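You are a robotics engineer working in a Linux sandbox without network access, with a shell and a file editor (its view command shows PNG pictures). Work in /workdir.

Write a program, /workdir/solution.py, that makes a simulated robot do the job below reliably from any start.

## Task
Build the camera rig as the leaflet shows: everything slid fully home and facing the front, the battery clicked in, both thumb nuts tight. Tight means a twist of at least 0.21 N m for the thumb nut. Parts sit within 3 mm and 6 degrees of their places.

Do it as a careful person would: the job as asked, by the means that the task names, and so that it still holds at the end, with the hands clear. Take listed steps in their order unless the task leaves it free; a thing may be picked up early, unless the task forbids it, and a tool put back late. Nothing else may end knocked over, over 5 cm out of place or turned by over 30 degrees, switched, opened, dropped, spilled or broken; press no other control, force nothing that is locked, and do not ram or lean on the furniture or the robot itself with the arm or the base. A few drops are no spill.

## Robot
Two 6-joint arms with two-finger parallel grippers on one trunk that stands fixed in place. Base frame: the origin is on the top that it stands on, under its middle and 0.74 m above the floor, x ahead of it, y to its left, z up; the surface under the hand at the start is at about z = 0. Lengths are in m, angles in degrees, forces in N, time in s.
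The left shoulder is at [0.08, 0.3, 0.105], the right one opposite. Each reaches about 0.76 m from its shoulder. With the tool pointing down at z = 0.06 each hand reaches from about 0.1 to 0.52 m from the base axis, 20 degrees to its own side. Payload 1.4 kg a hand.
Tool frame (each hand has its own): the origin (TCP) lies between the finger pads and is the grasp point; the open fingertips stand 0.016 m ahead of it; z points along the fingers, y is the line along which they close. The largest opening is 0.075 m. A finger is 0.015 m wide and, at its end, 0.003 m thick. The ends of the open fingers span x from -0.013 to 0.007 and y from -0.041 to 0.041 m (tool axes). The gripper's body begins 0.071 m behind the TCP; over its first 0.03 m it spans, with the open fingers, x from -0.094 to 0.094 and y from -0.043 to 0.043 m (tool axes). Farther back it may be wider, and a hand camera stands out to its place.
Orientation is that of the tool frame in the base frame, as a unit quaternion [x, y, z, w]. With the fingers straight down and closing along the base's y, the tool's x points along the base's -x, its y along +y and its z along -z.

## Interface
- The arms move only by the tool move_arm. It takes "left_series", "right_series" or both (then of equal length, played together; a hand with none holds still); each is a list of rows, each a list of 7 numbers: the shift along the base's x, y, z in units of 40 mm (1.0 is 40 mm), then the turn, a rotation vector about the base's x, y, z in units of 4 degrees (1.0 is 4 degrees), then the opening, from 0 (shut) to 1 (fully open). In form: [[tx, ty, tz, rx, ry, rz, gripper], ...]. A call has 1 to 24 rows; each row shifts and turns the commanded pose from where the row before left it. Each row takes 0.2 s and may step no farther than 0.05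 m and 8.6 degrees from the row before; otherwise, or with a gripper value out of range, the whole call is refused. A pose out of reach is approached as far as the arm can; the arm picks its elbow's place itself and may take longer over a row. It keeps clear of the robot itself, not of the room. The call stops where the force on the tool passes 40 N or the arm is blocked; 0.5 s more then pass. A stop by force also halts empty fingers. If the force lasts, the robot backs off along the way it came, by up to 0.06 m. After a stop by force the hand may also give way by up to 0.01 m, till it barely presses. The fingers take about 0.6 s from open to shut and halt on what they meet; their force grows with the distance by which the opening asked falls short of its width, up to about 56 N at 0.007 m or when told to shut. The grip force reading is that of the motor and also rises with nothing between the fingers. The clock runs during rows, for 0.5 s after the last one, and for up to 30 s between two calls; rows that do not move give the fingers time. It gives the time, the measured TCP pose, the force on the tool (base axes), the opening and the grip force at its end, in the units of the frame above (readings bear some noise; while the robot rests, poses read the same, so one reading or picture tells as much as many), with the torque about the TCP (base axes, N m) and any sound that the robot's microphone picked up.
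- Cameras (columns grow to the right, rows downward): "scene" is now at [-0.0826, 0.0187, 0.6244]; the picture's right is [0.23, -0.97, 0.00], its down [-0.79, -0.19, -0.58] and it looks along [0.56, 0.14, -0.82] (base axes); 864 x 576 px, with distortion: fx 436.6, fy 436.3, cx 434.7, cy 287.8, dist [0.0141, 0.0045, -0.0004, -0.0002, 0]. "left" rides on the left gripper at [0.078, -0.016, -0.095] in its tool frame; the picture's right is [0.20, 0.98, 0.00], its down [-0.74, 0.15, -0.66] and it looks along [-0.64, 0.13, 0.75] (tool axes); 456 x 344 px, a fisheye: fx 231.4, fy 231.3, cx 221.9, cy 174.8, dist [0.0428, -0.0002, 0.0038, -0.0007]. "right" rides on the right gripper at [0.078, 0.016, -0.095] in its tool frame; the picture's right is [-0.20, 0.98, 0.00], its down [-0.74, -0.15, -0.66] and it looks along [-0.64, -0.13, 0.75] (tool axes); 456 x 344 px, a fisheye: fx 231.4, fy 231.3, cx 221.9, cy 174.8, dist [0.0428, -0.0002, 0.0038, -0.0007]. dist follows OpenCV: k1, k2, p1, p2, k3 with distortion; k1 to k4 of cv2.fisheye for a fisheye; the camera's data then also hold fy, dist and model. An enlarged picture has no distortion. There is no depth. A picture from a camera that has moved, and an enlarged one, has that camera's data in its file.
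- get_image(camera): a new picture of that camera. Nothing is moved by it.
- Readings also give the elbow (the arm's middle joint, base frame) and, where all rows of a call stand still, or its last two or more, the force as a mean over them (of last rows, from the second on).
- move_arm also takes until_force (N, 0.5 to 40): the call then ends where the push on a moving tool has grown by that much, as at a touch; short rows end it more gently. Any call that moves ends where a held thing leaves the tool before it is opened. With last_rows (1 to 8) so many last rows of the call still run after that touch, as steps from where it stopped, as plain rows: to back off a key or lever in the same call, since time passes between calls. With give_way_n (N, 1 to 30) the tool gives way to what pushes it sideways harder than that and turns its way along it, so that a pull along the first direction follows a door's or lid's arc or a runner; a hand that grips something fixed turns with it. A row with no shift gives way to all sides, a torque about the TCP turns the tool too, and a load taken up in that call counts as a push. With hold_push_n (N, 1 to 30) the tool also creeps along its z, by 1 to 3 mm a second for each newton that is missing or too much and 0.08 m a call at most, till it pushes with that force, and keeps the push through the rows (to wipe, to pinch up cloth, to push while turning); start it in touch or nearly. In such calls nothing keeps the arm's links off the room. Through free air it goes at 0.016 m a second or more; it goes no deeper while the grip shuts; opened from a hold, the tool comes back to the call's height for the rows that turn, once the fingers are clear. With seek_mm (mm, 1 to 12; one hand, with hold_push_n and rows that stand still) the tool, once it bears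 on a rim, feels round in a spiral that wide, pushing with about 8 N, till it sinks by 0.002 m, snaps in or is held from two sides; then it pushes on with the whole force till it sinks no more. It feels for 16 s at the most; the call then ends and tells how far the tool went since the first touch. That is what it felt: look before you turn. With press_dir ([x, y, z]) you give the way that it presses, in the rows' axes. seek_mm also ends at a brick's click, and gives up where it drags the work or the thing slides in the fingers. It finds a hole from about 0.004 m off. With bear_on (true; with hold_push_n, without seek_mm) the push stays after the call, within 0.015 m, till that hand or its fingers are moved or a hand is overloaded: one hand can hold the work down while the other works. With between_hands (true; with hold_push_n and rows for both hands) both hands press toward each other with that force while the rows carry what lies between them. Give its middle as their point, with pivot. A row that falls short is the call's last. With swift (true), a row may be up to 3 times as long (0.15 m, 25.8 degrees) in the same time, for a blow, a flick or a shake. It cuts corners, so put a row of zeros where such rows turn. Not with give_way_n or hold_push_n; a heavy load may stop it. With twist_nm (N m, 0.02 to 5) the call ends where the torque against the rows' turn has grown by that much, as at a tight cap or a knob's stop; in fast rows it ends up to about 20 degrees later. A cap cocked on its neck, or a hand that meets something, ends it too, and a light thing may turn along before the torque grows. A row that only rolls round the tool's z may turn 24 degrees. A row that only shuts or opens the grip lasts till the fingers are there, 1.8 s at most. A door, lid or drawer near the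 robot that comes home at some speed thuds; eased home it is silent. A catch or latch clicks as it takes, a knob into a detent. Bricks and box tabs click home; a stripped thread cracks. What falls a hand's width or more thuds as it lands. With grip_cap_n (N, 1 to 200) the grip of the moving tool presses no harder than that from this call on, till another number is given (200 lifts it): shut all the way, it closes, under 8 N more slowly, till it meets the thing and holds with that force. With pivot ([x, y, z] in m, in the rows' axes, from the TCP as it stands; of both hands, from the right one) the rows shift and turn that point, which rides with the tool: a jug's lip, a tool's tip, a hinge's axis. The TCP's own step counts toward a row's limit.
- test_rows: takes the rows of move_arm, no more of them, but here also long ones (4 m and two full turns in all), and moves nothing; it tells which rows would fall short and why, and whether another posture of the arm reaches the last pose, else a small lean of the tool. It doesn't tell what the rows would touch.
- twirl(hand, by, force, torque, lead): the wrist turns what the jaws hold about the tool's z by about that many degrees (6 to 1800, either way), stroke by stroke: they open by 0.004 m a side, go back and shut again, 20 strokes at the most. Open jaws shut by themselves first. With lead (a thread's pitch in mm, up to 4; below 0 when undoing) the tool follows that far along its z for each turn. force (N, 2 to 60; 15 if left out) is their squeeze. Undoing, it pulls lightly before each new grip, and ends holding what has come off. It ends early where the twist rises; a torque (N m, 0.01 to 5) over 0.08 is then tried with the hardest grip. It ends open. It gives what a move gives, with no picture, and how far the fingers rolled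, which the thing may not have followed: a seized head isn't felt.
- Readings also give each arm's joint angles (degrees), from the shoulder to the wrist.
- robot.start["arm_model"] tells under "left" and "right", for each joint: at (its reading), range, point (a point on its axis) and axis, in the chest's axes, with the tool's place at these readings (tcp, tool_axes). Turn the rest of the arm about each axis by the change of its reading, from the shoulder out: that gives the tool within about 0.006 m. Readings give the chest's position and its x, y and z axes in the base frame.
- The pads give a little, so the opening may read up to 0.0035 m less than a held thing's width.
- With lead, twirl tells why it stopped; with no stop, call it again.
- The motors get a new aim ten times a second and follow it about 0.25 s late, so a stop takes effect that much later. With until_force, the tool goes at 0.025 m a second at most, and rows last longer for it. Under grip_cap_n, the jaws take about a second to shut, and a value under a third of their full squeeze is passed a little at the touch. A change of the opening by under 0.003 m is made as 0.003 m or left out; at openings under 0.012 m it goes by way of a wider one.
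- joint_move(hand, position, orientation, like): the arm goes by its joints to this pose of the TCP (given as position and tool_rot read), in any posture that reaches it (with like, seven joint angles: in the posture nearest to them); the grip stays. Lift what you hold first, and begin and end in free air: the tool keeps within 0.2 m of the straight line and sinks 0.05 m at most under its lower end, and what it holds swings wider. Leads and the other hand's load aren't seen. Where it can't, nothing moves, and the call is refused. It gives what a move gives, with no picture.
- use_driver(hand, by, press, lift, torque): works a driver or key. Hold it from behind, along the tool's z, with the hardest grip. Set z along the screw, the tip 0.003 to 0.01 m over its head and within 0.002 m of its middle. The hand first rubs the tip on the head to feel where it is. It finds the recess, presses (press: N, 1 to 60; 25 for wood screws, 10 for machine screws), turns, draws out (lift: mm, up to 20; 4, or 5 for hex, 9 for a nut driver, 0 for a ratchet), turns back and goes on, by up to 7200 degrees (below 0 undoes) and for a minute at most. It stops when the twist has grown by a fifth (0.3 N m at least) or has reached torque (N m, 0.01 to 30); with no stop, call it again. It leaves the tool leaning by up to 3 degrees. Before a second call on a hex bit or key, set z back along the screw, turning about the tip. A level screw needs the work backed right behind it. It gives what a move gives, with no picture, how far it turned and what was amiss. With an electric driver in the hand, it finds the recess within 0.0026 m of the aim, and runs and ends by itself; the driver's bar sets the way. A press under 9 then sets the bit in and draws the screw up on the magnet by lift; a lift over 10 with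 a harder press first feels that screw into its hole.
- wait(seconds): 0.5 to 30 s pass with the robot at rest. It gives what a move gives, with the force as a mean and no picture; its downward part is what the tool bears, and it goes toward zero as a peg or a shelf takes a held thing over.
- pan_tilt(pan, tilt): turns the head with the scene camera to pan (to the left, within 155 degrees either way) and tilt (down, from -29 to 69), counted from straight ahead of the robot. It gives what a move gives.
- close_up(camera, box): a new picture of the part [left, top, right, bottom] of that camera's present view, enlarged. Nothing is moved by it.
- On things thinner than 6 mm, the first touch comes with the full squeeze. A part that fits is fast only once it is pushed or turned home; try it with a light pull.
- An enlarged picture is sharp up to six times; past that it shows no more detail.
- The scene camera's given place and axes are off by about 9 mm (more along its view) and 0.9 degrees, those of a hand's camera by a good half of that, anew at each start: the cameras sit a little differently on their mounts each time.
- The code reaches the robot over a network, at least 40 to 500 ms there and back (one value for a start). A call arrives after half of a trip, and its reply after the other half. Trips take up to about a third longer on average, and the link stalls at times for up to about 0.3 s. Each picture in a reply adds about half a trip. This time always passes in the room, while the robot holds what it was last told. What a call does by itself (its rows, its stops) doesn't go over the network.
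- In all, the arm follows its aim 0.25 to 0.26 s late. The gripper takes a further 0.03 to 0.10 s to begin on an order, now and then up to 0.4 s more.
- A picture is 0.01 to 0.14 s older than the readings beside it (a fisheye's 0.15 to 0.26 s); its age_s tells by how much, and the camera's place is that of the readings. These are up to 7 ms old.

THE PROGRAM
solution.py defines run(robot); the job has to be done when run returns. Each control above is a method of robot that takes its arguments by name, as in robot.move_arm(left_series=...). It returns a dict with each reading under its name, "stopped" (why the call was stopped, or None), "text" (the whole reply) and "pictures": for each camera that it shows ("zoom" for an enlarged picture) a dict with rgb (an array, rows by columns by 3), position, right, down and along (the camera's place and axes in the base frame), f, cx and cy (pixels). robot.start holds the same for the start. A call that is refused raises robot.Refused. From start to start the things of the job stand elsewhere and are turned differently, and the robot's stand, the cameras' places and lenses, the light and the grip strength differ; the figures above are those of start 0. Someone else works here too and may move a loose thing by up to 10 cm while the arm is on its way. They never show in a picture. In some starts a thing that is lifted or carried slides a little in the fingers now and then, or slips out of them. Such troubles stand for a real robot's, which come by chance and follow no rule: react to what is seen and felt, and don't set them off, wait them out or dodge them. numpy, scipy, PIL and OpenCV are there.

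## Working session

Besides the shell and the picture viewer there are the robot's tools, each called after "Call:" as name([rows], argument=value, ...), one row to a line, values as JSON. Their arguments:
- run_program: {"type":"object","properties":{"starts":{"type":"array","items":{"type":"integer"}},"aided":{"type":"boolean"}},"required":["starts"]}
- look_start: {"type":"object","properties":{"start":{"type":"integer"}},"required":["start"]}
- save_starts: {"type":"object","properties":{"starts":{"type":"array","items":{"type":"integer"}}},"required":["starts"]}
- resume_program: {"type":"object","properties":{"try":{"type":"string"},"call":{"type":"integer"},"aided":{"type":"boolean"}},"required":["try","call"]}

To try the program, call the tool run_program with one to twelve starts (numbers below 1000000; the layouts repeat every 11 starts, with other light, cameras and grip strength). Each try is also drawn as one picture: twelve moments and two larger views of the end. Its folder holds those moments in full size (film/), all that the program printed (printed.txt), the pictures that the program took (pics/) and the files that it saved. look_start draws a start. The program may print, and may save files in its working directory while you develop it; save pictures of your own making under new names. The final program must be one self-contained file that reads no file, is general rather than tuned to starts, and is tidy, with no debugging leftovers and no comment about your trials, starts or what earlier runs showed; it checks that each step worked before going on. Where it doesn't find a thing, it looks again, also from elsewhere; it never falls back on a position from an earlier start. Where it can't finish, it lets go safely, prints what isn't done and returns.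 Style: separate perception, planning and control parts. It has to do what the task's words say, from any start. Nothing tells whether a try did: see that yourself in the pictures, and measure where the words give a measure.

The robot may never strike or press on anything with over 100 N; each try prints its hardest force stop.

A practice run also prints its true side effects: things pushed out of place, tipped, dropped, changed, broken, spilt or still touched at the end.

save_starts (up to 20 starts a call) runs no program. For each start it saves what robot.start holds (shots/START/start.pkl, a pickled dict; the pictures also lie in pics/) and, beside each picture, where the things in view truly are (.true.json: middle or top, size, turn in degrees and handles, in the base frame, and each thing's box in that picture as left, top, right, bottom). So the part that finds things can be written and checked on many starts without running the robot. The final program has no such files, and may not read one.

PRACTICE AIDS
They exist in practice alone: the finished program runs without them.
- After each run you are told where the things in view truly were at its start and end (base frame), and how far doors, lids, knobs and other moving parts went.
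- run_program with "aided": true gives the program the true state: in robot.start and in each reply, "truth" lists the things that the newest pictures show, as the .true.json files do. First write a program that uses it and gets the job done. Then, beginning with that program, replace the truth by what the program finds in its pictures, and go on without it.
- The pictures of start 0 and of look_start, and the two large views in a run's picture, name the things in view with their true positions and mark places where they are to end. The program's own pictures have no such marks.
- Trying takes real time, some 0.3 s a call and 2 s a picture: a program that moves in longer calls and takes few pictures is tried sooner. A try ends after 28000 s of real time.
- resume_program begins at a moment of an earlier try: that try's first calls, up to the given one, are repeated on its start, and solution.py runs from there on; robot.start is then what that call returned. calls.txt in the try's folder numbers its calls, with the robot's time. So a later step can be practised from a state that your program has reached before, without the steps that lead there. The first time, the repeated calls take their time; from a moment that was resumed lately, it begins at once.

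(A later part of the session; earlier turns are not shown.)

```bash
cd /workdir && cat src/i_control.py src/i_scout.py src/h_looks.py
```

```text
# =====================================================================================
# Control: moving a soft arm with friction in its joints
# =====================================================================================

class Trouble(Exception):
    """A step did not work; it may be tried anew."""


class Driver:
    """Moves one arm. Postures are those that the joints should read; the commands lie beyond them.

    A small filter learns how far the robot's own aim lies from the reckoned one, the sag and the friction.
    """

    FRICTION = np.array([0.25, 0.45, 0.55, 0.43, 0.4, 0.38]) * DEG
    SCATTER = np.array([0.12, 0.18, 0.18, 0.18, 0.12, 0.14]) * DEG
    AIM_DOUBT = np.diag(np.concatenate([spread_of(2.5, 0.5), np.zeros(12)]) ** 2)
    ROWS = 24

    def __init__(self, world, arm):
        self.world, self.robot, self.arm, self.kinematics = world, world.robot, arm, arm.kinematics
        self.command, self.opening, self.squeeze = arm.q.copy(), WIDEST, None
        self.lean, self.sag, self.friction = np.zeros(6), np.zeros(6), self.FRICTION.copy()
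        self.doubt = self.AIM_DOUBT + np.diag(np.concatenate([np.zeros(6), self.SCATTER, 0.2 * self.FRICTION]) ** 2)
        self.force, self.moment, self.heard = np.zeros(3), np.zeros(3), ""

    def rows(self, commands):
        """Rows of move_arm through some commanded postures, split where they are too long."""
        rows, before = [], self.kinematics.tool(self.command)
        for q in commands:
            q = np.clip(q, self.kinematics.low + 0.3 * DEG, self.kinematics.high - 0.3 * DEG)
            q[2] = max(q[2], 17 * DEG)
            distance, angle = pose_gap(before, self.kinematics.tool(q))
            count = int(max(distance / 0.045, angle / (7.5 * DEG))) + 1
            for T in self.kinematics.tool(np.linspace(self.command, q, count + 1)[1:]):
                rows.append([*(T[:3, 3] - before[:3, 3]) / 0.04, *rotvec(T[:3, :3] @ before[:3, :3].T) / (4 * DEG),
                             self.opening / WIDEST])
                before = T
            self.command = q
        return np.array(rows).tolist()

    def send(self, commands, **options):
        hand, rows = self.arm.hand, self.rows(commands)
        for first in range(0, len(rows), self.ROWS):
            reply = self.robot.move_arm(**{hand + "_series": rows[first:first + self.ROWS]}, **options)
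            self.world.read(reply)
            self.force, self.moment = np.array(reply[hand + "_contact_force"]), np.array(reply[hand + "_ft_torque"])
            self.heard += "".join(line for line in reply["text"].split("\n") if line.startswith("heard"))
            if reply["stopped"] or "out of reach" in reply["text"]:
                self.command, self.lean = self.arm.q.copy(), np.zeros(6)
                self.doubt += 2 * self.AIM_DOUBT
                raise Trouble(f"the {hand} arm was stopped: {reply['stopped'] or 'out of reach'}")
            if self.arm.load is not None and not self.arm.load.grasp.fills(self.arm.width):
                raise Trouble(f"the {self.arm.load.kind} has slipped")

    def give(self, q, force, point):
        """How far the commands must lie beyond a posture for the hand to exert a force at a point of the tool."""
        q = q + self.arm.links.bends(q)
        lever = self.kinematics.tool(q)[:3, :3] @ point
        return self.kinematics.jacobian(q).T @ np.concatenate([force, np.cross(lever, force)]) / Kinematics.STIFFNESS

    def bearing(self, q):
        """The part of the command that carries the load."""
        load = self.arm.load
        if load is None:
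            return self.sag
        return self.sag + self.give(q, 9.81 * HANDLINGS[load.kind].mass * Z, apply(load.local, load.model.centre))

    def commands(self, postures):
        found, before = [], self.arm.q
        for q in postures:
            self.lean = np.clip(self.lean + (q - before) / (0.15 * DEG), -1, 1)
            found.append(q + self.lean * self.friction + self.bearing(q))
            before = q
        return found

    def learn(self, start):
        """Takes in where the joints have come to rest in free air."""
        q, axes = self.arm.q, np.eye(6)
        axes[3:, 3:] = self.kinematics.tool(q)[:3, :3]
        slopes = np.hstack([np.linalg.solve(self.kinematics.jacobian(q), axes), np.eye(6), np.diag(self.lean)])
        sliding = (np.abs(self.lean) > 0.99) & (np.abs(q - start) > 0.1 * DEG)
        noise = np.diag(np.where(sliding, self.SCATTER, self.friction) ** 2)
        miss = self.command - self.lean * self.friction - self.bearing(q) - q
        if miss @ np.linalg.solve(slopes @ self.doubt @ slopes.T + noise, miss) > 40:
            self.doubt += self.AIM_DOUBT
        gain = self.doubt @ slopes.T @ np.linalg.inv(slopes @ self.doubt @ slopes.T + noise)
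        step = gain @ miss
        self.doubt -= gain @ slopes @ self.doubt
        self.command = self.command - slopes[:, :6] @ step[:6]
        self.sag, self.friction = self.sag + step[6:12], self.friction + step[12:]

    def forget(self, travel):
        """The sag that was learnt in one place holds less in the next."""
        keep = np.ones(18)
        keep[6:12] = math.exp(-travel / 0.12 - 0.05)
        self.sag = self.sag * keep[6:12]
        self.doubt = self.doubt * np.outer(keep, keep) + np.diag((1 - keep ** 2) * np.tile(1.3 * self.SCATTER, 3) ** 2)

    def follow(self, postures, free=True):
        """Passes through postures, one a row; free tells that nothing is touched at the end."""
        start = self.arm.q
        if free:
            self.forget(stride(start, postures[-1]))
        commands = self.commands(postures)
        self.send(commands + commands[-1:])
        distance, angle = pose_gap(*self.kinematics.tool(np.array([postures[-1], self.arm.q])))
        if free and (distance > 0.025 or angle > 7 * DEG):
            self.doubt += 4 * self.AIM_DOUBT
            raise Trouble(f"the {self.arm.hand} arm has met something")
        if free:
            self.learn(start)

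    def home_in(self, goal, onward, miss, tolerance):
        """Comes up to a posture till miss() is small, each joint from the side that it will go on from."""
        run_up = np.where(onward < goal, -1, 1) * np.maximum(np.abs(onward - goal), 0.3 * DEG)
        for attempt in range(8):
            self.follow([goal - share * run_up for share in (0.7, 1, 1, 0.6, 0.3, 0.1, 0)], free=False)
            self.sag = self.sag + (0.8 if attempt < 2 else 0.55) * np.clip(goal - self.arm.q, -DEG, DEG)
            if miss() < tolerance * (1 + 0.1 * attempt):
                break

    def carry_on(self, changes):
        """Shifts the present command by some changes of posture, one a row."""
        commands = list(self.command + changes)
        self.send(commands + commands[-1:])

    def press(self, postures, force, point, ramp=2):
        """Passes through postures while the hand exerts a force (base axes) at a point of the tool."""
        postures = [postures[0]] * (ramp - 1) + list(postures)
        commands = [command + min(1, (i + 1) / ramp) * self.give(q, force, point)
                    for i, (q, command) in enumerate(zip(postures, self.commands(postures)))]
        self.send(commands + commands[-1:])

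    def bear_down(self, force, point):
        """Builds up a strong force for a moment. The arm yields so far under it that the call may be stopped."""
        q = self.arm.q
        give, easy = self.give(q, force, point), q + self.bearing(q)
        gentle = min(0.7, 0.08 / pose_gap(*self.kinematics.tool(np.array([q, q + give])))[0])
        try:
            self.send([easy + share * give for share in (*np.linspace(0, gentle, 5)[1:], gentle, 1, 1, gentle, gentle / 2, 0, 0)])
        except Trouble:
            self.relax()

    def relax(self, rows=2):
        """Takes the force off where the hand stands."""
        self.lean = np.zeros(6)
        easy = self.arm.q + self.bearing(self.arm.q)
        self.send([*np.linspace(self.command, easy, rows)[1:], easy])

    def posture(self, T):
        q, room = self.arm.posture_for(T)
        if np.min(room) < 0:
            raise Trouble(f"a pose is out of the {self.arm.hand} arm's reach")
        return q

    def first_free(self, tools):
        """The posture for the first of some tool poses that is within reach and has room, or else for the last."""
        q, room = self.arm.posture_for(np.array(tools))
        fitting = np.flatnonzero((room > 2 * DEG) & (self.space().clearance(q) > 5 * MM))
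        return q[fitting[0]] if len(fitting) else self.posture(tools[-1])

    def postures_near(self, tools):
        """Postures for tool poses, kept within the joints' ranges."""
        q = self.arm.posture_for(np.array(tools))[0]
        return list(np.clip(q, self.kinematics.low + DEG, self.kinematics.high - DEG))

    def line(self, goal, step=8 * MM):
        """Postures along the straight way to a true tool pose."""
        start = self.arm.tool.pose()
        distance, angle = pose_gap(start, goal)
        count = int(max(distance, 0.15 * angle) / step) + 1
        return self.posture(np.array([blend(start, goal, (i + 1) / count) for i in range(count)]))

    def glide(self, goal, step=8 * MM, free=True):
        self.follow(self.line(goal, step), free)

    def withdraw(self, offset):
        """Shifts the hand (base axes); where a joint is at its end, the hand leans instead."""
        postures, start = [self.arm.q], self.kinematics.tool(self.arm.q)
        for share in np.linspace(0, 1, int(np.linalg.norm(offset) / (6 * MM)) + 2)[1:]:
            postures.append(self.kinematics.nearest(pose(share * offset) @ start, postures[-1]))
        self.follow(postures[1:], free=False)

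    def space(self):
        load = self.arm.load
        return Space(self.arm, self.world.obstacles(self.arm), self.world.wall,
                     self.opening if load is None else self.arm.width, None if load is None else (load.model, load.local))

    def way_to(self, goal, demands):
        """A way to a posture that keeps the first gap and height of some that it can."""
        space = self.space()
        demands = demands or [(0.025, 0.11)] * (self.arm.load is None) + [(0.025, 0.0), (0.01, 0.0)]
        return next(filter(None, (Router(space, self.arm.q, goal, *demand).find() for demand in demands)), None)

    def travel(self, goal, demands=()):
        """Goes through free space to a posture, the slower the nearer it is to something."""
        space, way = self.space(), self.way_to(goal, demands)
        if way is None:
            raise Trouble(f"there is no free way for the {self.arm.hand} arm")
        postures = []
        for a, b in zip(way, way[1:]):
            fine = between(a, b, 4 * MM)
            along = stride(a, fine)
            pace = np.clip(4 * MM + 0.7 * space.clearance(fine), 6 * MM, 0.04)
            pace[[0, -1]] = np.minimum(pace[[0, -1]], 0.01)
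            pace = np.sqrt((pace ** 2 + 0.012 * np.abs(along[:, None] - along)).min(1))
            times = np.concatenate([[0], np.cumsum(np.diff(along) / pace[1:])])
            shares = np.interp(np.linspace(0, times[-1], int(times[-1]) + 2)[1:], times, np.linspace(0, 1, len(fine)))
            postures += list(a + shares[:, None] * (b - a))
        self.follow(postures)

    def shut(self, squeeze):
        options = {} if squeeze == self.squeeze else {"grip_cap_n": squeeze}
        self.opening, self.squeeze = 0.0, squeeze
        self.send([self.command] * 3, **options)

    def open(self, opening):
        self.opening = min(opening, WIDEST)
        self.follow([self.arm.q] * 3, free=False)

    def park(self, demands=()):
        """Folds the arm away to its own side."""
        postures = np.array([self.arm.folded(swing) for swing in (110, 125, 95, 140)])
        if stride(postures, self.arm.q).min() > 0.03:
            self.travel(postures[self.space().clearance(postures).argmax()], demands)


class Drivers(dict):
    """The drivers of both arms."""

    def __init__(self, world):
        super().__init__({arm: Driver(world, arm) for arm in world.arms})

    def use(self, arm):
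        """An arm's driver, once the other arm is out of its way."""
        for other, driver in self.items():
            if other is not arm:
                driver.park()
        return self[arm]


# =====================================================================================
# Control: looking about
# =====================================================================================

class Scout:
    """Moves the head and the hands' cameras about to find the things and to check on them."""

    CAUTIOUS = ((0.06, 0.13), (0.035, 0.12), (0.02, 0.1))

    def __init__(self, world, drivers):
        self.world, self.drivers, self.finder = world, drivers, Finder(world)

    def survey(self, bodies, tilt=52):
        world = self.world
        self.finder.search(world.scene, [(world.turn_head(pan, tilt), world.scene.pose()) for pan in (45, -45, 0)], bodies)

    def go_to_lookout(self, lookouts):
        """Brings a hand to the best of some lookouts that it can get to."""
        for arm, q in lookouts[:4]:
            driver = self.drivers.use(arm)
            driver.opening = WIDEST
            if driver.way_to(q, self.CAUTIOUS) is not None:
                driver.travel(q, self.CAUTIOUS)
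                return arm
        return None

    def look_at(self, body, arms, distance, gap, earlier):
        """Brings a hand to where its camera sees a thing well, from a new side."""
        points = apply(body.pose(), body.model.skin(14 * MM)[:, 0])
        arm = self.go_to_lookout(plan_lookout(self.world, arms, points, np.ones(len(points)), distance, gap, body, earlier))
        if arm is not None:
            earlier.append(arm.camera.pose()[:3, 3])
        return arm

    def look_round(self, arm, view, reach=0.5):
        """Checks the things on the table that a hand's camera shows, and searches for those that are missed."""
        world, camera = self.world, arm.camera
        distances = {body: np.linalg.norm(body.centre() - camera.pose()[:3, 3]) for body in world.known()
                     if body.parent is None and body.kind != "easel"}
        self.finder.check(view, camera, [body for body in sorted(distances, key=distances.get)
                                         if distances[body] < (reach if body.found_from is None else 0.65)])
        if world.missing():
            self.finder.search(camera, [(view, camera.pose())], world.missing())

    def calibrate(self, arm):
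        """Learns an arm's errors from how its camera sees the stand and the things round it."""
        world, stand, earlier, fitted = self.world, self.world.the("stand"), [], 0
        for _ in range(6):
            if self.look_at(stand, [arm], 0.45, 0.07 if fitted == 0 else 0.05, earlier) is None:
                continue
            view = world.picture(arm.camera)
            sighting = Sighting(world, view, arm.camera, stand, stand.pieces())
            if sighting.score > 0.75 and sighting.length > 0.6:
                sighting.believe(stand)
                self.look_round(arm, view)
                fitted += 1
                if fitted == 2:
                    break
        if not fitted:
            raise Trouble(f"the {arm.hand} hand's camera does not find the stand")

    def start(self):
        """Gets to know the cameras, the arms and the table."""
        world = self.world
        for side, arm in zip((1, -1), world.arms):
            world.find_mount(arm)
            world.look(world.scene, [world.plates], np.array([0.06, side * 0.23, 0]), 0.07)
        landmarks = [world.the("stand"), world.the("easel")]
        self.survey(landmarks, 48)
        for arm, driver in self.drivers.items():
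            driver.withdraw(max(0.0, 0.19 - arm.tool.pose()[2, 3]) * Z)
        if landmarks[0].astray:
            self.survey([body for body in landmarks if body.astray], 42)
        for driver in self.drivers.values():
            driver.park(self.CAUTIOUS)
        self.survey(world.missing())
        if landmarks[0].astray:
            raise Trouble("the stand is not to be seen")
        for arm in world.arms:
            self.calibrate(arm)

    def make_sure(self):
        """Looks from another side at each thing that has been seen from one side only."""
        world, eyes = self.world, {}
        for _ in world.bodies:
            body = next((body for body in world.known() if body.found_from is not None), None)
            if body is None:
                break
            earlier = eyes.setdefault(body, [body.found_from])
            arm = self.look_at(body, world.arms, 0.4, 0.05, earlier)
            if arm is not None:
                self.look_round(arm, world.picture(arm.camera))
            if arm is None or len(earlier) > 2:
                body.found_from = None

    def find_missing(self, rounds):
        """Looks from place after place till nothing is missed."""
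        world, earlier = self.world, []
        self.make_sure()
        for round_ in range(rounds):
            if not world.missing():
                break
            if round_ == 5:
                self.finder.unseen[:], world.mistakes = 1, []
                for body in world.missing():
                    body.tumbled = body.kind in HANDLINGS
            if round_ % 4 == 1:
                self.survey(world.missing())
            else:
                weights = self.finder.prospects() + 1e-9
                arm = self.go_to_lookout(plan_lookout(world, world.arms, Finder.FIELD, weights, 0.45, 0.05, None, earlier[-2:]))
                if arm is not None:
                    earlier.append(arm.camera.pose()[:3, 3])
                    self.look_round(arm, world.picture(arm.camera))
            self.make_sure()
        self.finder.unseen[:] = 1

    def overlook(self, body, hold):
        """Looks from above a grasp at a thing and its neighbours; tells whether all is as it was planned for."""
        world, arm, driver = self.world, hold.arm, self.drivers.use(hold.arm)
        before = {other: other.pose() for other in world.known() if np.linalg.norm(other.centre() - body.centre()) < 0.2}
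        tool = body.pose() @ hold.tool() @ shift(z=-0.05)
        driver.opening = WIDEST
        driver.travel(plan_overlook(driver.space(), tool))
        self.look_round(arm, world.picture(arm.camera), 0.35)
        earlier = [arm.camera.pose()[:3, 3]]
        for attempt in range(3):
            if body.astray or body.certainty > Finder.SURE:
                break
            looker = self.look_at(body, world.arms, 0.3, 0.03, earlier) if attempt else arm
            if looker is not None:
                self.finder.reconsider(looker.camera, body)
        body.certainty, body.found_from = 2 * Finder.SURE, None
        gaps = np.array([pose_gap(T, other.pose()) for other, T in before.items()])
        return not any(other.astray for other in before) and (gaps < [8 * MM, 8 * DEG]).all()


# =====================================================================================
# Planning: where to look from
# =====================================================================================

def plan_lookout(world, arms, points, weights, distance, gap, subject=None, earlier=()):
    """An arm, and a posture high in free air, from which its camera sees the most of some points.

    They are best seen from about the given distance, and not from the side of an earlier eye.
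    """
    random, options = np.random.default_rng([world.setbacks, len(earlier), len(points)]), []
    heaviest = np.argsort(-weights)[:120]
    points, weights = points[heaviest], weights[heaviest] / weights[heaviest].sum()
    middle = weights @ points
    for arm in arms:
        limits = np.array([110, 180, 180, 180, 50, 110]) * DEG
        low, high = np.maximum(arm.kinematics.low + 10 * DEG, -limits), np.minimum(arm.kinematics.high - 10 * DEG, limits)
        q = random.uniform(low, high, (40000, 6))
        tools = arm.true_tool(q)
        fits = (tools[:, 2, 3] > 0.15) & (tools[:, 2, 3] < 0.35) & (tools[:, 2, 2] < 0) & (arm.kinematics.outreach(q) > 0.12)
        q, tools = q[fits], tools[fits]
        cameras = tools @ arm.camera.local
        ways = points - cameras[:, None, :3, 3]
        lengths = np.linalg.norm(ways, axis=2)
        ways /= lengths[..., None]
        ahead = unit(cameras[:, :3, 2] - 0.15 * cameras[:, :3, 1])
        worth = np.clip(((ways @ ahead[..., None])[..., 0] - 0.78) / 0.1, 0, 1) * (ways[..., 2] < -0.45) * (ways[..., 2] > -0.97)
        worth *= weights / (1 + (lengths / distance) ** 4)
        for eye in earlier:
            worth *= np.clip(np.linalg.norm(unit(cameras[:, :3, 3] - middle) - unit(eye - middle), axis=1) / 0.7, 0.05, 1)[:, None]
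        worth /= (1 + 0.3 * stride(arm.q, q))[:, None]
        space = Space(arm, world.obstacles_when_parked(arm, []), world.wall, WIDEST)
        best = np.argsort(-worth.sum(1))[:400]
        best = best[space.height(q[best]) > 0.15][:200]
        screens = [(body.model, body.pose()) for body in world.known() if body is not subject] + [(POLE, np.eye(4))]
        for i in best[space.clearance(q[best], gap + MM) > gap][:20] if len(best) else ():
            fingers = [(model, tools[i] @ local) for model, local in arm.hand_pieces(WIDEST)[:2]]
            options.append((worth[i] @ unhidden(screens + fingers, cameras[i, :3, 3], points), arm, q[i]))
    return [option[1:] for option in sorted(options, key=lambda option: -option[0]) if option[0] > 0]


def plan_overlook(space, tool):
    """A posture above a tool's pose, clear of the things on the table if that can be had."""
    arm = space.arm
    inward = unit((arm.kinematics.base - tool[:3, 3]) * [1, 1, 0])
    rise = max(0.0, 0.125 - space.height(arm.posture_for(tool[None])[0])[0])
    postures, costs = [], []
    for share, nearer in itertools.product((1.0, 0.7, 0.4, 0.0), (0.0, 0.04)):
        q = arm.posture_for(pose(share * rise * Z + nearer * inward) @ tool)[0]
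        postures.append(np.clip(q, arm.kinematics.low + 4 * DEG, arm.kinematics.high - 4 * DEG))
        costs.append(0.05 * (1 - share) + 0.2 * nearer + 0.2 * stride(q, postures[-1]))
    postures = np.array(postures)
    return postures[(np.array(costs) - 3 * space.clearance(postures, 0.025)).argmin()]
```

```bash
cd /workdir && cat src/c_models.py src/f_world.py
```

```text
# =====================================================================================
# The things of the job. Lengths in mm; x is to the right, -y the front, z = 0 the foot
# =====================================================================================

TABLE_COLOUR = (205, 200, 200)
DARK, SLATE, GREY, WHITE = (62, 62, 64), (100, 100, 104), (175, 172, 175), (215, 215, 220)
RED, GREEN, BLUE, ORANGE = (215, 70, 62), (75, 190, 110), (105, 150, 210), (235, 160, 65)
WOOD, BRASS, PINE, STEEL = (190, 115, 65), (185, 145, 45), (205, 155, 95), (120, 117, 115)
SIDES = (-1, 1)


def span(side, a, b):
    return sorted((side * a, side * b))


def shoe(x, z, half, gap, slot, front, stop, back, height, lip):
    """A red slide-in shoe that is open to the front."""
    solids = [box((x - half, x + half), (stop, back), (z, z + height), RED)]
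    for side in SIDES:
        rail = ((half, front), (half, stop), (gap, stop), (gap, front + 3.5), (gap + 3.5, front))
        solids += [slab([(x + side * a, b) for a, b in rail], (z + lip, z + height), RED),
                   box(sorted((x + side * slot, x + side * half)), (front, stop), (z, z + lip), RED)]
    return solids


def shoe_foot(y):
    """The foot and locking wheel under the light and the microphone."""
    outline = [(i * a, y + j * b) for a, b in ((10, 8.5), (8, 10.5)) for i in SIDES for j in SIDES]
    return [slab(outline, (0, 3.3), GREY, 0.3), Drum((0, y, 3.3), (0, y, 9), 5.5, DARK, drawn=False),
            Drum((0, y, 9), (0, y, 14), 11, DARK, drawn=False)]


def make_models():
    """Each thing's shape; the undrawn solids hide and collide but give no edges."""
    stand = [box(90, 65, (0, 11.5), DARK, 1.5), box(125, (-15.5, 32.1), (31, 40), GREY, 0.7),
             box(28.2, (-63.3, -15.5), (31, 40), GREY, 0.7), Drum((0, 5, 11), (0, 5, 31), 16, DARK, drawn=False),
             *shoe(0, 40, 27.6, 15.7, 20.5, -16.5, 27.2, 32.1, 8.2, 4.5),
             *[Drum((side * 105, 5, 40), (side * 105, 5, 164), 4, GREY, bevel=0.7) for side in SIDES]]
    bar = [box(125, (-5, 27), (0, 12), GREY, 0.5)]
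    for side in SIDES:
        bar += [box(span(side, 29.5, 60.5), (-27, -5), (0, 12), GREY, 0.5),
                Drum((side * 105, 11, -0.02), (side * 105, 11, 12.02), 4.7, STEEL, bevel=0),
                *shoe(side * 45, 12, 15.5, 6.7, 11.5, 0, 22.3, 26.2, 6.2, 4)]
    camera = [box(50, (-4, 36), (10, 42), DARK, 1), box((-50, 10.5), (-4, 36), (42, 69.5), WHITE, 1),
              box((45.1, 50), (-4, 36), (42, 69.5), WHITE, 0.5), box((10.5, 45.1), (-4, 7.6), (42, 69.5), WHITE, 0.5),
              box((10.5, 45.1), (24.3, 36), (42, 69.5), WHITE, 0.5), box(35.5, (36, 36.6), (16, 59.7), DARK, 0),
              Drum((0, -39, 39.5), (0, -22, 39.5), 20, SLATE, bevel=1),
              Drum((0, -22, 39.5), (0, -4, 39.5), 22.1, DARK, bevel=1),
              Drum((-16.3, 22.4, 69.5), (-16.3, 22.4, 71), 9, DARK), Drum((-36.2, 9.7, 69.5), (-36.2, 9.7, 71.3), 4.5, RED),
              box(19.2, (-6, 38), (0, 4.2), DARK, 0.5), box(14, (-4, 36), (4.2, 10), DARK, drawn=False)]
    hood = [*[box(span(side, 24.7, 28), 15, (0, 50), DARK) for side in SIDES],
            box(24.7, 15, (0, 3.3), DARK), box(24.7, 15, (46.7, 50), DARK),
            Drum((0, -1.2, 25), (0, 14.5, 25), 23.5, DARK, bore=20.2)]
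    light = [box(29, (-4.8, 13.5), (16, 59.6), DARK, 1.5), box(23, (-5.1, -4.8), (21, 57), (225, 215, 180), 0),
             box(29, (-13.5, -4.8), (16, 20.3), DARK), *shoe_foot(1.7)]
    for side in SIDES:
        light += [box(span(side, 25.4, 29), (-13.5, -4.8), (20.3, 59), DARK),
                  box(span(side, 21, 25.4), (-13.5, -9.6), (20.3, 59), DARK)]
    microphone = [Drum((0, -42, 34), (0, -1.7, 34), 9.1, GREY, bevel=1), Drum((0, -1.7, 34), (0, 14.5, 34), 13.5, RED, bevel=1),
                  Drum((0, 14.5, 34), (0, 42, 34), 10.2, SLATE, bevel=1), box(5, (1, 11), (14, 22), RED, drawn=False),
                  *shoe_foot(5.8)]
    holder = [box(36, 20, (0, 4.2), PINE, 0.7)]
    for side in SIDES:
        holder += [box(36, span(side, 2.6, 12), (4.2, 22), PINE, 0.7), box(span(side, 26, 36), 2.6, (4.2, 22), PINE, 0.7)]
    plates = []
    for side in SIDES:
        outline = ((-35, 300), (35, 300), (35, 205.3), (30, 200.3), (-30, 200.3), (-35, 205.3))
        plates += [slab([(60 + x, side * y) for x, y in outline], (-1, 0.1), STEEL, 0),
                   Drum((60, side * 300, 0), (60, side * 300, 160), 46, STEEL, drawn=False),
                   *[Drum((x, side * y, -1), (x, side * y, 0.11), 2.8, TABLE_COLOUR, bevel=0)
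                     for x in (40, 80) for y in (210, 250)]]
    board = [(x, y + 0.87 * back, z - 0.5 * back) for x in (-210, 210) for y, z in ((-97, 144), (55, 405)) for back in (0, 2)]
    easel = [Block(board, WHITE, 0), box(228, (-111, 113), (131, 138.5), PINE, 1), box(210, (-94, 99), (138.5, 141), GREY, 0),
             *[box(span(side, 209, 220), (-99, 107), (0, 131), PINE, 1) for side in SIDES],
             Block([(x, y, z) for x in (-170, 170) for y, z in ((-88, 141), (52, 385), (99, 141))], GREY, drawn=False)]
    shapes = dict(
        stand=stand, bar=bar, camera=camera, hood=hood, light=light, microphone=microphone, holder=holder,
        plates=plates, easel=easel,
        filled_holder=holder + [box(25, 2.1, (5, 49), ORANGE), box(13, 2.1, (49, 63), ORANGE, 0.7)],
        windshield=[Drum((0, -15, 15.5), (0, 24.5, 15.5), 15.5, BLUE, bore=9.3, bevel=0),
                    Drum((0, 0, 15.5), (0, 26, 15.5), 14.1, BLUE, bore=10.1, bevel=0), Ball((0, -26, 15.5), (0, -4, 15.5), 15.5, BLUE),
                    Drum((0, -26.05, 15.5), (0, -25, 15.5), 1, (10, 15, 25), bevel=0)],
        filter=[box(25, 2.1, (0, 44), ORANGE), box(13, 2.1, (44, 58), ORANGE, 0.7)],
        battery=[box(17, 8, (0, 28.6), DARK, 0.7), box(17, 8, (28.6, 43), GREEN, 1.2)],
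        grip=[Drum((0, 0, 0), (0, 0, 95), 14.5, WOOD, bore=4.8, bevel=1.4)],
        nut=[Drum((0, 0, 6), (0, 0, 15), 14.2, BRASS, bore=4, bevel=1.2), Drum((0, 0, 0), (0, 0, 6), 8.5, BRASS, bore=4)])
    return {name: Model(solids) for name, solids in shapes.items()}


def make_finger(side):
    """A finger in the tool's axes; its tip touches the plane y = 0."""
    def section(z, back, thick):
        front, inner = 7 + 1.5 * (16 - z) / 66, -0.2 + 2.6 * (16 - z) / 66
        return [(x, side * y, z) for x in (front, back) for y in (inner, thick)]

    tip, bend, kink = section(16, -3.5, 3.1), section(2, -18.1, 5.4), section(-11, -28.2, 7.5)
    middle, root, plate = section(-35, -46.9, 17.3), section(-50, -62, 23.4), section(-70, -96, 24)
    return Model([Block(tip + bend + kink, STEEL, 0), Block(kink + middle, STEEL, 0),
                  Block(middle + root, STEEL, drawn=False), Block(section(-50, -96, 24) + plate, STEEL, drawn=False)])


def make_palm(hand):
    """The gripper's body and its camera, in the tool's axes."""
    y = -17 if hand == "left" else 17
    return Model([box((-96, 7), 43, (-91, -62), STEEL, drawn=False), box((-96, -70), 16, (-116, -88), STEEL, drawn=False),
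                  Drum((-44, 0, -88), (-44, 0, -196), 30, STEEL, drawn=False),
                  Drum((-20, y / 2, -120), (80, y, -108), 7, STEEL, drawn=False),
                  Drum((85, y - 15, -106), (85, y + 15, -106), 17, STEEL, drawn=False)])


MODELS = make_models()
FINGERS = [make_finger(side) for side in SIDES]
PALMS = {hand: make_palm(hand) for hand in HANDS}
POLE = Model([Drum((0, 0, 0), (0, 0, 45), 52, STEEL, drawn=False), Drum((0, 0, 0), (0, 0, 560), 28, STEEL, drawn=False)])
MOUNTS = [Model([box((20, 100), span(side, 193, 407), (0, 66), STEEL, drawn=False)]) for side in SIDES]


# =====================================================================================
# Perception: the arms, the cameras and the things, kept up to date by looking
# =====================================================================================

WIDEST = 0.075
BERTH = 0.02
NOWHERE = shift(z=-2)
INVENTORY = ("stand", "easel", "holder", "filter", "camera", "battery", "hood", "grip", "grip", "bar", "nut", "nut",
             "light", "microphone", "windshield")


def tool_reading(reply, hand):
    return pose(reply[hand + "_position"], Rotation.from_quat(reply[hand + "_tool_rot"]).as_matrix())


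class Camera(Frame):
    """A camera on its mount; `wide` is a full picture of it, which tells its lens."""

    def __init__(self, belief, name, parent, local, deviations, wide):
        super().__init__(belief, parent, local, deviations)
        self.name, self.wide = name, wide

    def pixels(self, points):
        return self.wide.project(apply(inv(self.pose()), points))

    def sees(self, point, border=10):
        return apply(inv(self.pose()), point)[2] > 0.03 and bool(self.wide.shows(self.pixels(point), border))

    def window(self, centre, radius):
        """The box in the full picture round a ball, or None if that takes about the whole picture."""
        size = self.wide.size
        pixels = self.pixels(centre + radius * np.vstack([self.pose()[:3, :2].T, -self.pose()[:3, :2].T]))
        shape = size / size[1] if self.name == "scene" else np.ones(2)
        half = max((np.ptp(pixels, axis=0) / shape).max(), size[1] / 7) * shape / 2
        if half[1] > 0.42 * size[1]:
            return None
        middle = np.clip((pixels.min(0) + pixels.max(0)) / 2, half + 1, size - half - 1)
        return [int(round(v)) for v in (*(middle - half), *(middle + half))]


class Arm:
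    """What is known of one arm. Its readings place the TCP best in the middle of its field, pointing down."""

    ZEROED_AT = np.array([0, 25, 75, 80, 0, 0]) * DEG

    def __init__(self, belief, hand, start):
        self.hand, self.kinematics = hand, Kinematics(hand, start["arm_model"][hand])
        reading = tool_reading(start, hand)
        self.q, self.width, self.load = self.kinematics.solve(reading)[0], start[hand + "_gripper_width"], None
        self.links = Links(belief, self.kinematics, self.ZEROED_AT)
        self.tool = Slack(belief, self.links)
        self.tool.expect(None, self.kinematics.tool(self.ZEROED_AT), spread_of(2.5, 90))
        self.links.read(self.q)
        wide = View(start["pictures"][hand], hand)
        self.camera = Camera(belief, hand, self.tool, inv(reading) @ wide.given, spread_of(np.array([4, 4, 7]), 0.35), wide)

    def read(self, reply):
        q = self.kinematics.measure(reply[self.hand + "_joint angles"], tool_reading(reply, self.hand))
        self.tool.fade(stride(self.q, q))
        self.links.read(q)
        self.q, self.width = q, reply[self.hand + "_gripper_width"]
        if self.load is not None:
            self.load.pressed_to = self.width

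    def true_tool(self, q):
        """Where the tool truly is at these readings."""
        return self.links.footing() @ self.kinematics.tool(q + self.links.bends(q)) @ self.tool.local

    def posture_for(self, T, rough=False):
        """The readings at which the tool truly has this pose, and their room to the joints' ends."""
        q, room = self.kinematics.solve(inv(self.links.footing()) @ T @ inv(self.tool.local))
        q = q - (self.links.errors[:6] if rough else self.links.bends(q))
        return q, np.minimum(room, np.minimum(q - self.kinematics.low, self.kinematics.high - q).min(-1))

    def tool_for(self, T):
        """The tool's pose that gives the load this pose."""
        return T @ inv(self.load.local)

    def folded(self, swing=110):
        """The posture in which the arm is drawn in, swung so many degrees to its own side."""
        return np.array([-self.kinematics.sign * swing, -25, 100, 75, 0, 0]) * DEG

    def hand_pieces(self, width):
        """Fingers and palm in the tool's axes."""
        return [(finger, shift(y=side * width / 2)) for side, finger in zip(SIDES, FINGERS)] + [(PALMS[self.hand], np.eye(4))]

    def link_piece(self, q, berth=0.0):
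        rods = [Drum(a / MM, b / MM, (radius + berth) / MM, WHITE, drawn=False)
                for (a, b), radius in zip(self.kinematics.limbs(q), Kinematics.LIMB_RADII)]
        return Model(rods), inv(self.kinematics.tool(q))

    def fingers(self):
        return self.hand_pieces(self.width)[:2]

    def pieces(self, berth=0.0):
        return self.hand_pieces(self.width) + [self.link_piece(self.q, berth)]


class Sighting:
    """How well a frame's models fit one picture, and what that tells of its pose."""

    def __init__(self, world, view, camera, frame, pieces, leeway=0.0):
        self.camera, self.seen = camera, frame.pose_in(camera)
        belief, eye = world.belief, camera.pose()
        corners = np.vstack([apply(local, model.corners) for model, local in pieces])
        centre, radius = corners.mean(0), np.linalg.norm(np.ptp(corners, axis=0)) / 2
        self.floor, self.leeway = scatter(spread_of(0.3, 0.3 * MM / radius / DEG), pose(centre)), leeway
        slopes = frame.slopes(camera)
        prior = slopes @ belief.covariance @ slopes.T + self.floor + leeway
        follow = belief.covariance @ slopes.T @ np.linalg.inv(prior)
        stray = 2.5 * math.sqrt(np.trace(prior[:3, :3]))
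        others = [(other.pose(), other.slopes(None) @ follow, parts)
                  for other, parts in world.in_line(camera, frame, apply(frame.pose(), centre), radius + stray)]
        eye_follows = camera.slopes(None) @ follow

        def place(x):
            moved = eye @ twist_pose(eye_follows @ x)
            own = moved @ self.seen @ twist_pose(x)
            poses = [own @ local for _, local in pieces]
            for T, follows, parts in others:
                T = T @ twist_pose(follows @ x)
                poses += [T @ local for _, local in parts]
            return [moved], poses

        models = [model for model, _ in pieces + [part for *_, parts in others for part in parts]]
        fit = Fit([view], models, range(len(pieces)), place, prior).run(searches=1 + (stray > 3 * MM) + (stray > 0.02))
        self.fit, self.score, self.length = fit, fit.score, sum(fit.length.values())
        self.shown = self.length > min(0.03, 1.5 * radius)
        self.good = self.shown and self.score > 0.5
        self.evidence = (self.score - 0.65) * self.length / (6 * MM)
        sharpness = np.linalg.inv(fit.covariance)
        self.information, self.pull = sharpness - fit.prior, sharpness @ fit.x

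    def beats(self, other):
        """Whether this fit, which had more leeway, is clearly the better one."""
        return self.good and self.score > max(0.7, other.score + 0.06 + 0.008 / self.length) and self.length > 0.6 * other.length

    def believe(self, frame):
        frame.belief.covariance[frame.slots, frame.slots] += self.leeway
        blur = np.linalg.inv(np.eye(6) + self.information @ self.floor)
        frame.belief.update(frame, self.camera, self.seen, blur @ self.information, blur @ self.pull)


class World:
    """Everything on the table."""

    def __init__(self, robot):
        self.robot, self.belief, self.setbacks = robot, Belief(), 0
        self.arms = [Arm(self.belief, hand, robot.start) for hand in HANDS]
        self.bodies = [Body(self.belief, kind, NOWHERE, np.zeros(6)) for kind in INVENTORY]
        self.on_table, self.mistakes = [arm.kinematics.base[:2] for arm in self.arms], []
        wide = View(robot.start["pictures"]["scene"], "scene")
        self.neck = Frame(self.belief, None, wide.given, spread_of(0.3, 0.04))
        self.scene = Camera(self.belief, "scene", self.neck, np.eye(4), spread_of(np.array([6, 6, 12]), 0.7), wide)
        self.plates = Body(self.belief, "plates", np.eye(4), spread_of(0.3, 0.03))

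    @property
    def wall(self):
        """A plane just behind the easel, past which no arm goes."""
        easel = self.the("easel")
        T = easel.pose() if easel.was_seen() else flat_pose(0.8, 0, -math.pi / 2)
        return np.append(-T[:3, 1], T[:3, 1] @ T[:3, 3] + 0.2)

    def the(self, kind):
        return next(body for body in self.bodies if body.kind == kind)

    def known(self):
        return [body for body in self.bodies if not body.astray]

    def missing(self):
        return [body for body in self.bodies if body.astray]

    def lose(self, body):
        """Marks a thing as missed, and forgets a place that was never borne out; the filter and its holder go together."""
        pair = self.the("filter"), self.the("holder")
        together = body in pair and not pair[0].tumbled and np.linalg.norm(pair[0].centre() - pair[1].centre()) < 0.04
        mistaken = (pair[1] if together else body).found_from is not None
        for missed in pair if together else [body]:
            missed.astray, missed.found_from = True, None
            if mistaken:
                self.mistakes.append((missed.kind, missed.centre()))
                missed.place(None, NOWHERE, np.zeros(6))

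    def read(self, reply):
        for arm in self.arms:
            arm.read(reply)

    def loose(self):
        return [body for body in self.known() if body.kind in HANDLINGS and body.parent is None]

    def other(self, arm):
        return next(other for other in self.arms if other is not arm)

    def things(self, without=()):
        return [(POLE, np.eye(4))] + [(body.model, body.pose()) for body in self.bodies if body not in without]

    def obstacles(self, arm, without=()):
        """Models and poses of all that an arm has to keep off."""
        other = self.other(arm)
        return self.things([arm.load, *without]) + [(model, other.tool.pose() @ local) for model, local in other.pieces(BERTH)]

    def obstacles_when_parked(self, arm, without):
        """The same once the other arm is folded away."""
        other = self.other(arm)
        model, local = other.link_piece(other.folded(), BERTH + 0.01)
        return self.things(without) + [(model, other.true_tool(other.folded()) @ local)]

    def family(self, body):
        """A thing and all that it is fitted on, from the stand up."""
        return (self.family(body.parent) if body.parent in self.bodies else []) + [body]

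    def in_view(self, camera):
        """The frames, with their pieces, that a camera may show."""
        groups = [(body, body.pieces()) for body in self.known()]
        groups += [(self.plates, [(POLE, np.eye(4))])] * (camera is not self.scene)
        return groups + [(arm.tool, arm.fingers() if camera is arm.camera else arm.pieces()) for arm in self.arms]

    def screens(self, camera, without=None):
        """Models and poses of all that may hide something from a camera."""
        return [(model, frame.pose() @ local) for frame, pieces in self.in_view(camera) if frame is not without
                for model, local in pieces]

    def in_line(self, camera, frame, centre, radius):
        """The frames, with their pieces, that a camera sees before or behind a ball."""
        eye = camera.pose()[:3, 3]

        def cone(point, size):
            return unit(point - eye), math.asin(min(1.0, size / np.linalg.norm(point - eye)))

        axis, angle = cone(centre, radius)
        for other, pieces in self.in_view(camera):
            cones = [cone(apply(other.pose() @ local, model.centre), model.radius) for model, local in pieces]
            near = [piece for piece, (way, width) in zip(pieces, cones)
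                    if width > 1.5 or math.acos(np.clip(way @ axis, -1, 1)) < angle + width]
            if near and other is not frame:
                yield other, near

    def turn_head(self, pan, tilt):
        self.read(self.robot.pan_tilt(pan=float(np.clip(pan, -150, 150)), tilt=float(np.clip(tilt, -25, 68))))
        self.scene.wide = self.picture(self.scene)
        self.neck.place(None, self.scene.wide.given, spread_of(0.3, 0.04))
        return self.scene.wide

    def face(self, point):
        way = point - self.scene.pose()[:3, 3]
        return self.turn_head(math.atan2(point[1], point[0]) / DEG, math.atan2(-way[2], math.hypot(*way[:2])) / DEG)

    def picture(self, camera, centre=None, radius=None):
        """A new picture: the full one, or a ball enlarged."""
        if camera is self.scene and centre is not None and not camera.sees(centre, 70):
            self.face(centre)
        window = None if centre is None else camera.window(centre, radius)
        if window is None:
            return View(self.robot.get_image(camera=camera.name)["pictures"][camera.name], camera.name)
        return View(self.robot.close_up(camera=camera.name, box=window)["pictures"]["zoom"], camera.name)

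    def best_sighting(self, view, camera, body):
        """Fits a thing to a picture; where it does not fit well, it may have moved a little."""
        best = Sighting(self, view, camera, body, body.pieces())
        for factor, enough in ((1.0, 1.0 if body.grasp is None else 1.2), (6.0, 0.75)):
            if best.shown and best.score < enough:
                wider = Sighting(self, view, camera, body, body.pieces(), factor * body.play())
                best = wider if wider.beats(best) else best
        return best

    def observe(self, view, camera, body):
        sighting = self.best_sighting(view, camera, body)
        if sighting.good:
            sighting.believe(body)
        return sighting

    def look(self, camera, bodies, centre=None, radius=None):
        """Takes one picture and refines these bodies by it, one after the other."""
        view = self.picture(camera, centre, radius)
        return {body: self.observe(view, camera, body) for body in bodies}

    def look_at(self, camera, body, along=()):
        stray = 2.5 * math.sqrt(np.linalg.eigvalsh(body.doubt(camera)[:3, :3])[-1])
        return self.look(camera, [body, *along], body.centre(), body.model.radius + stray + 8 * MM)[body]

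    def find_mount(self, arm):
        """Learns where a hand's camera sits from the open fingers that it shows."""
        view = self.picture(arm.camera, apply(arm.tool.pose(), [-0.005, 0, 0]), 0.058)
        sighting = Sighting(self, view, arm.camera, arm.tool, arm.fingers())
        if sighting.good:
            sighting.believe(arm.tool)
        return sighting.good
```

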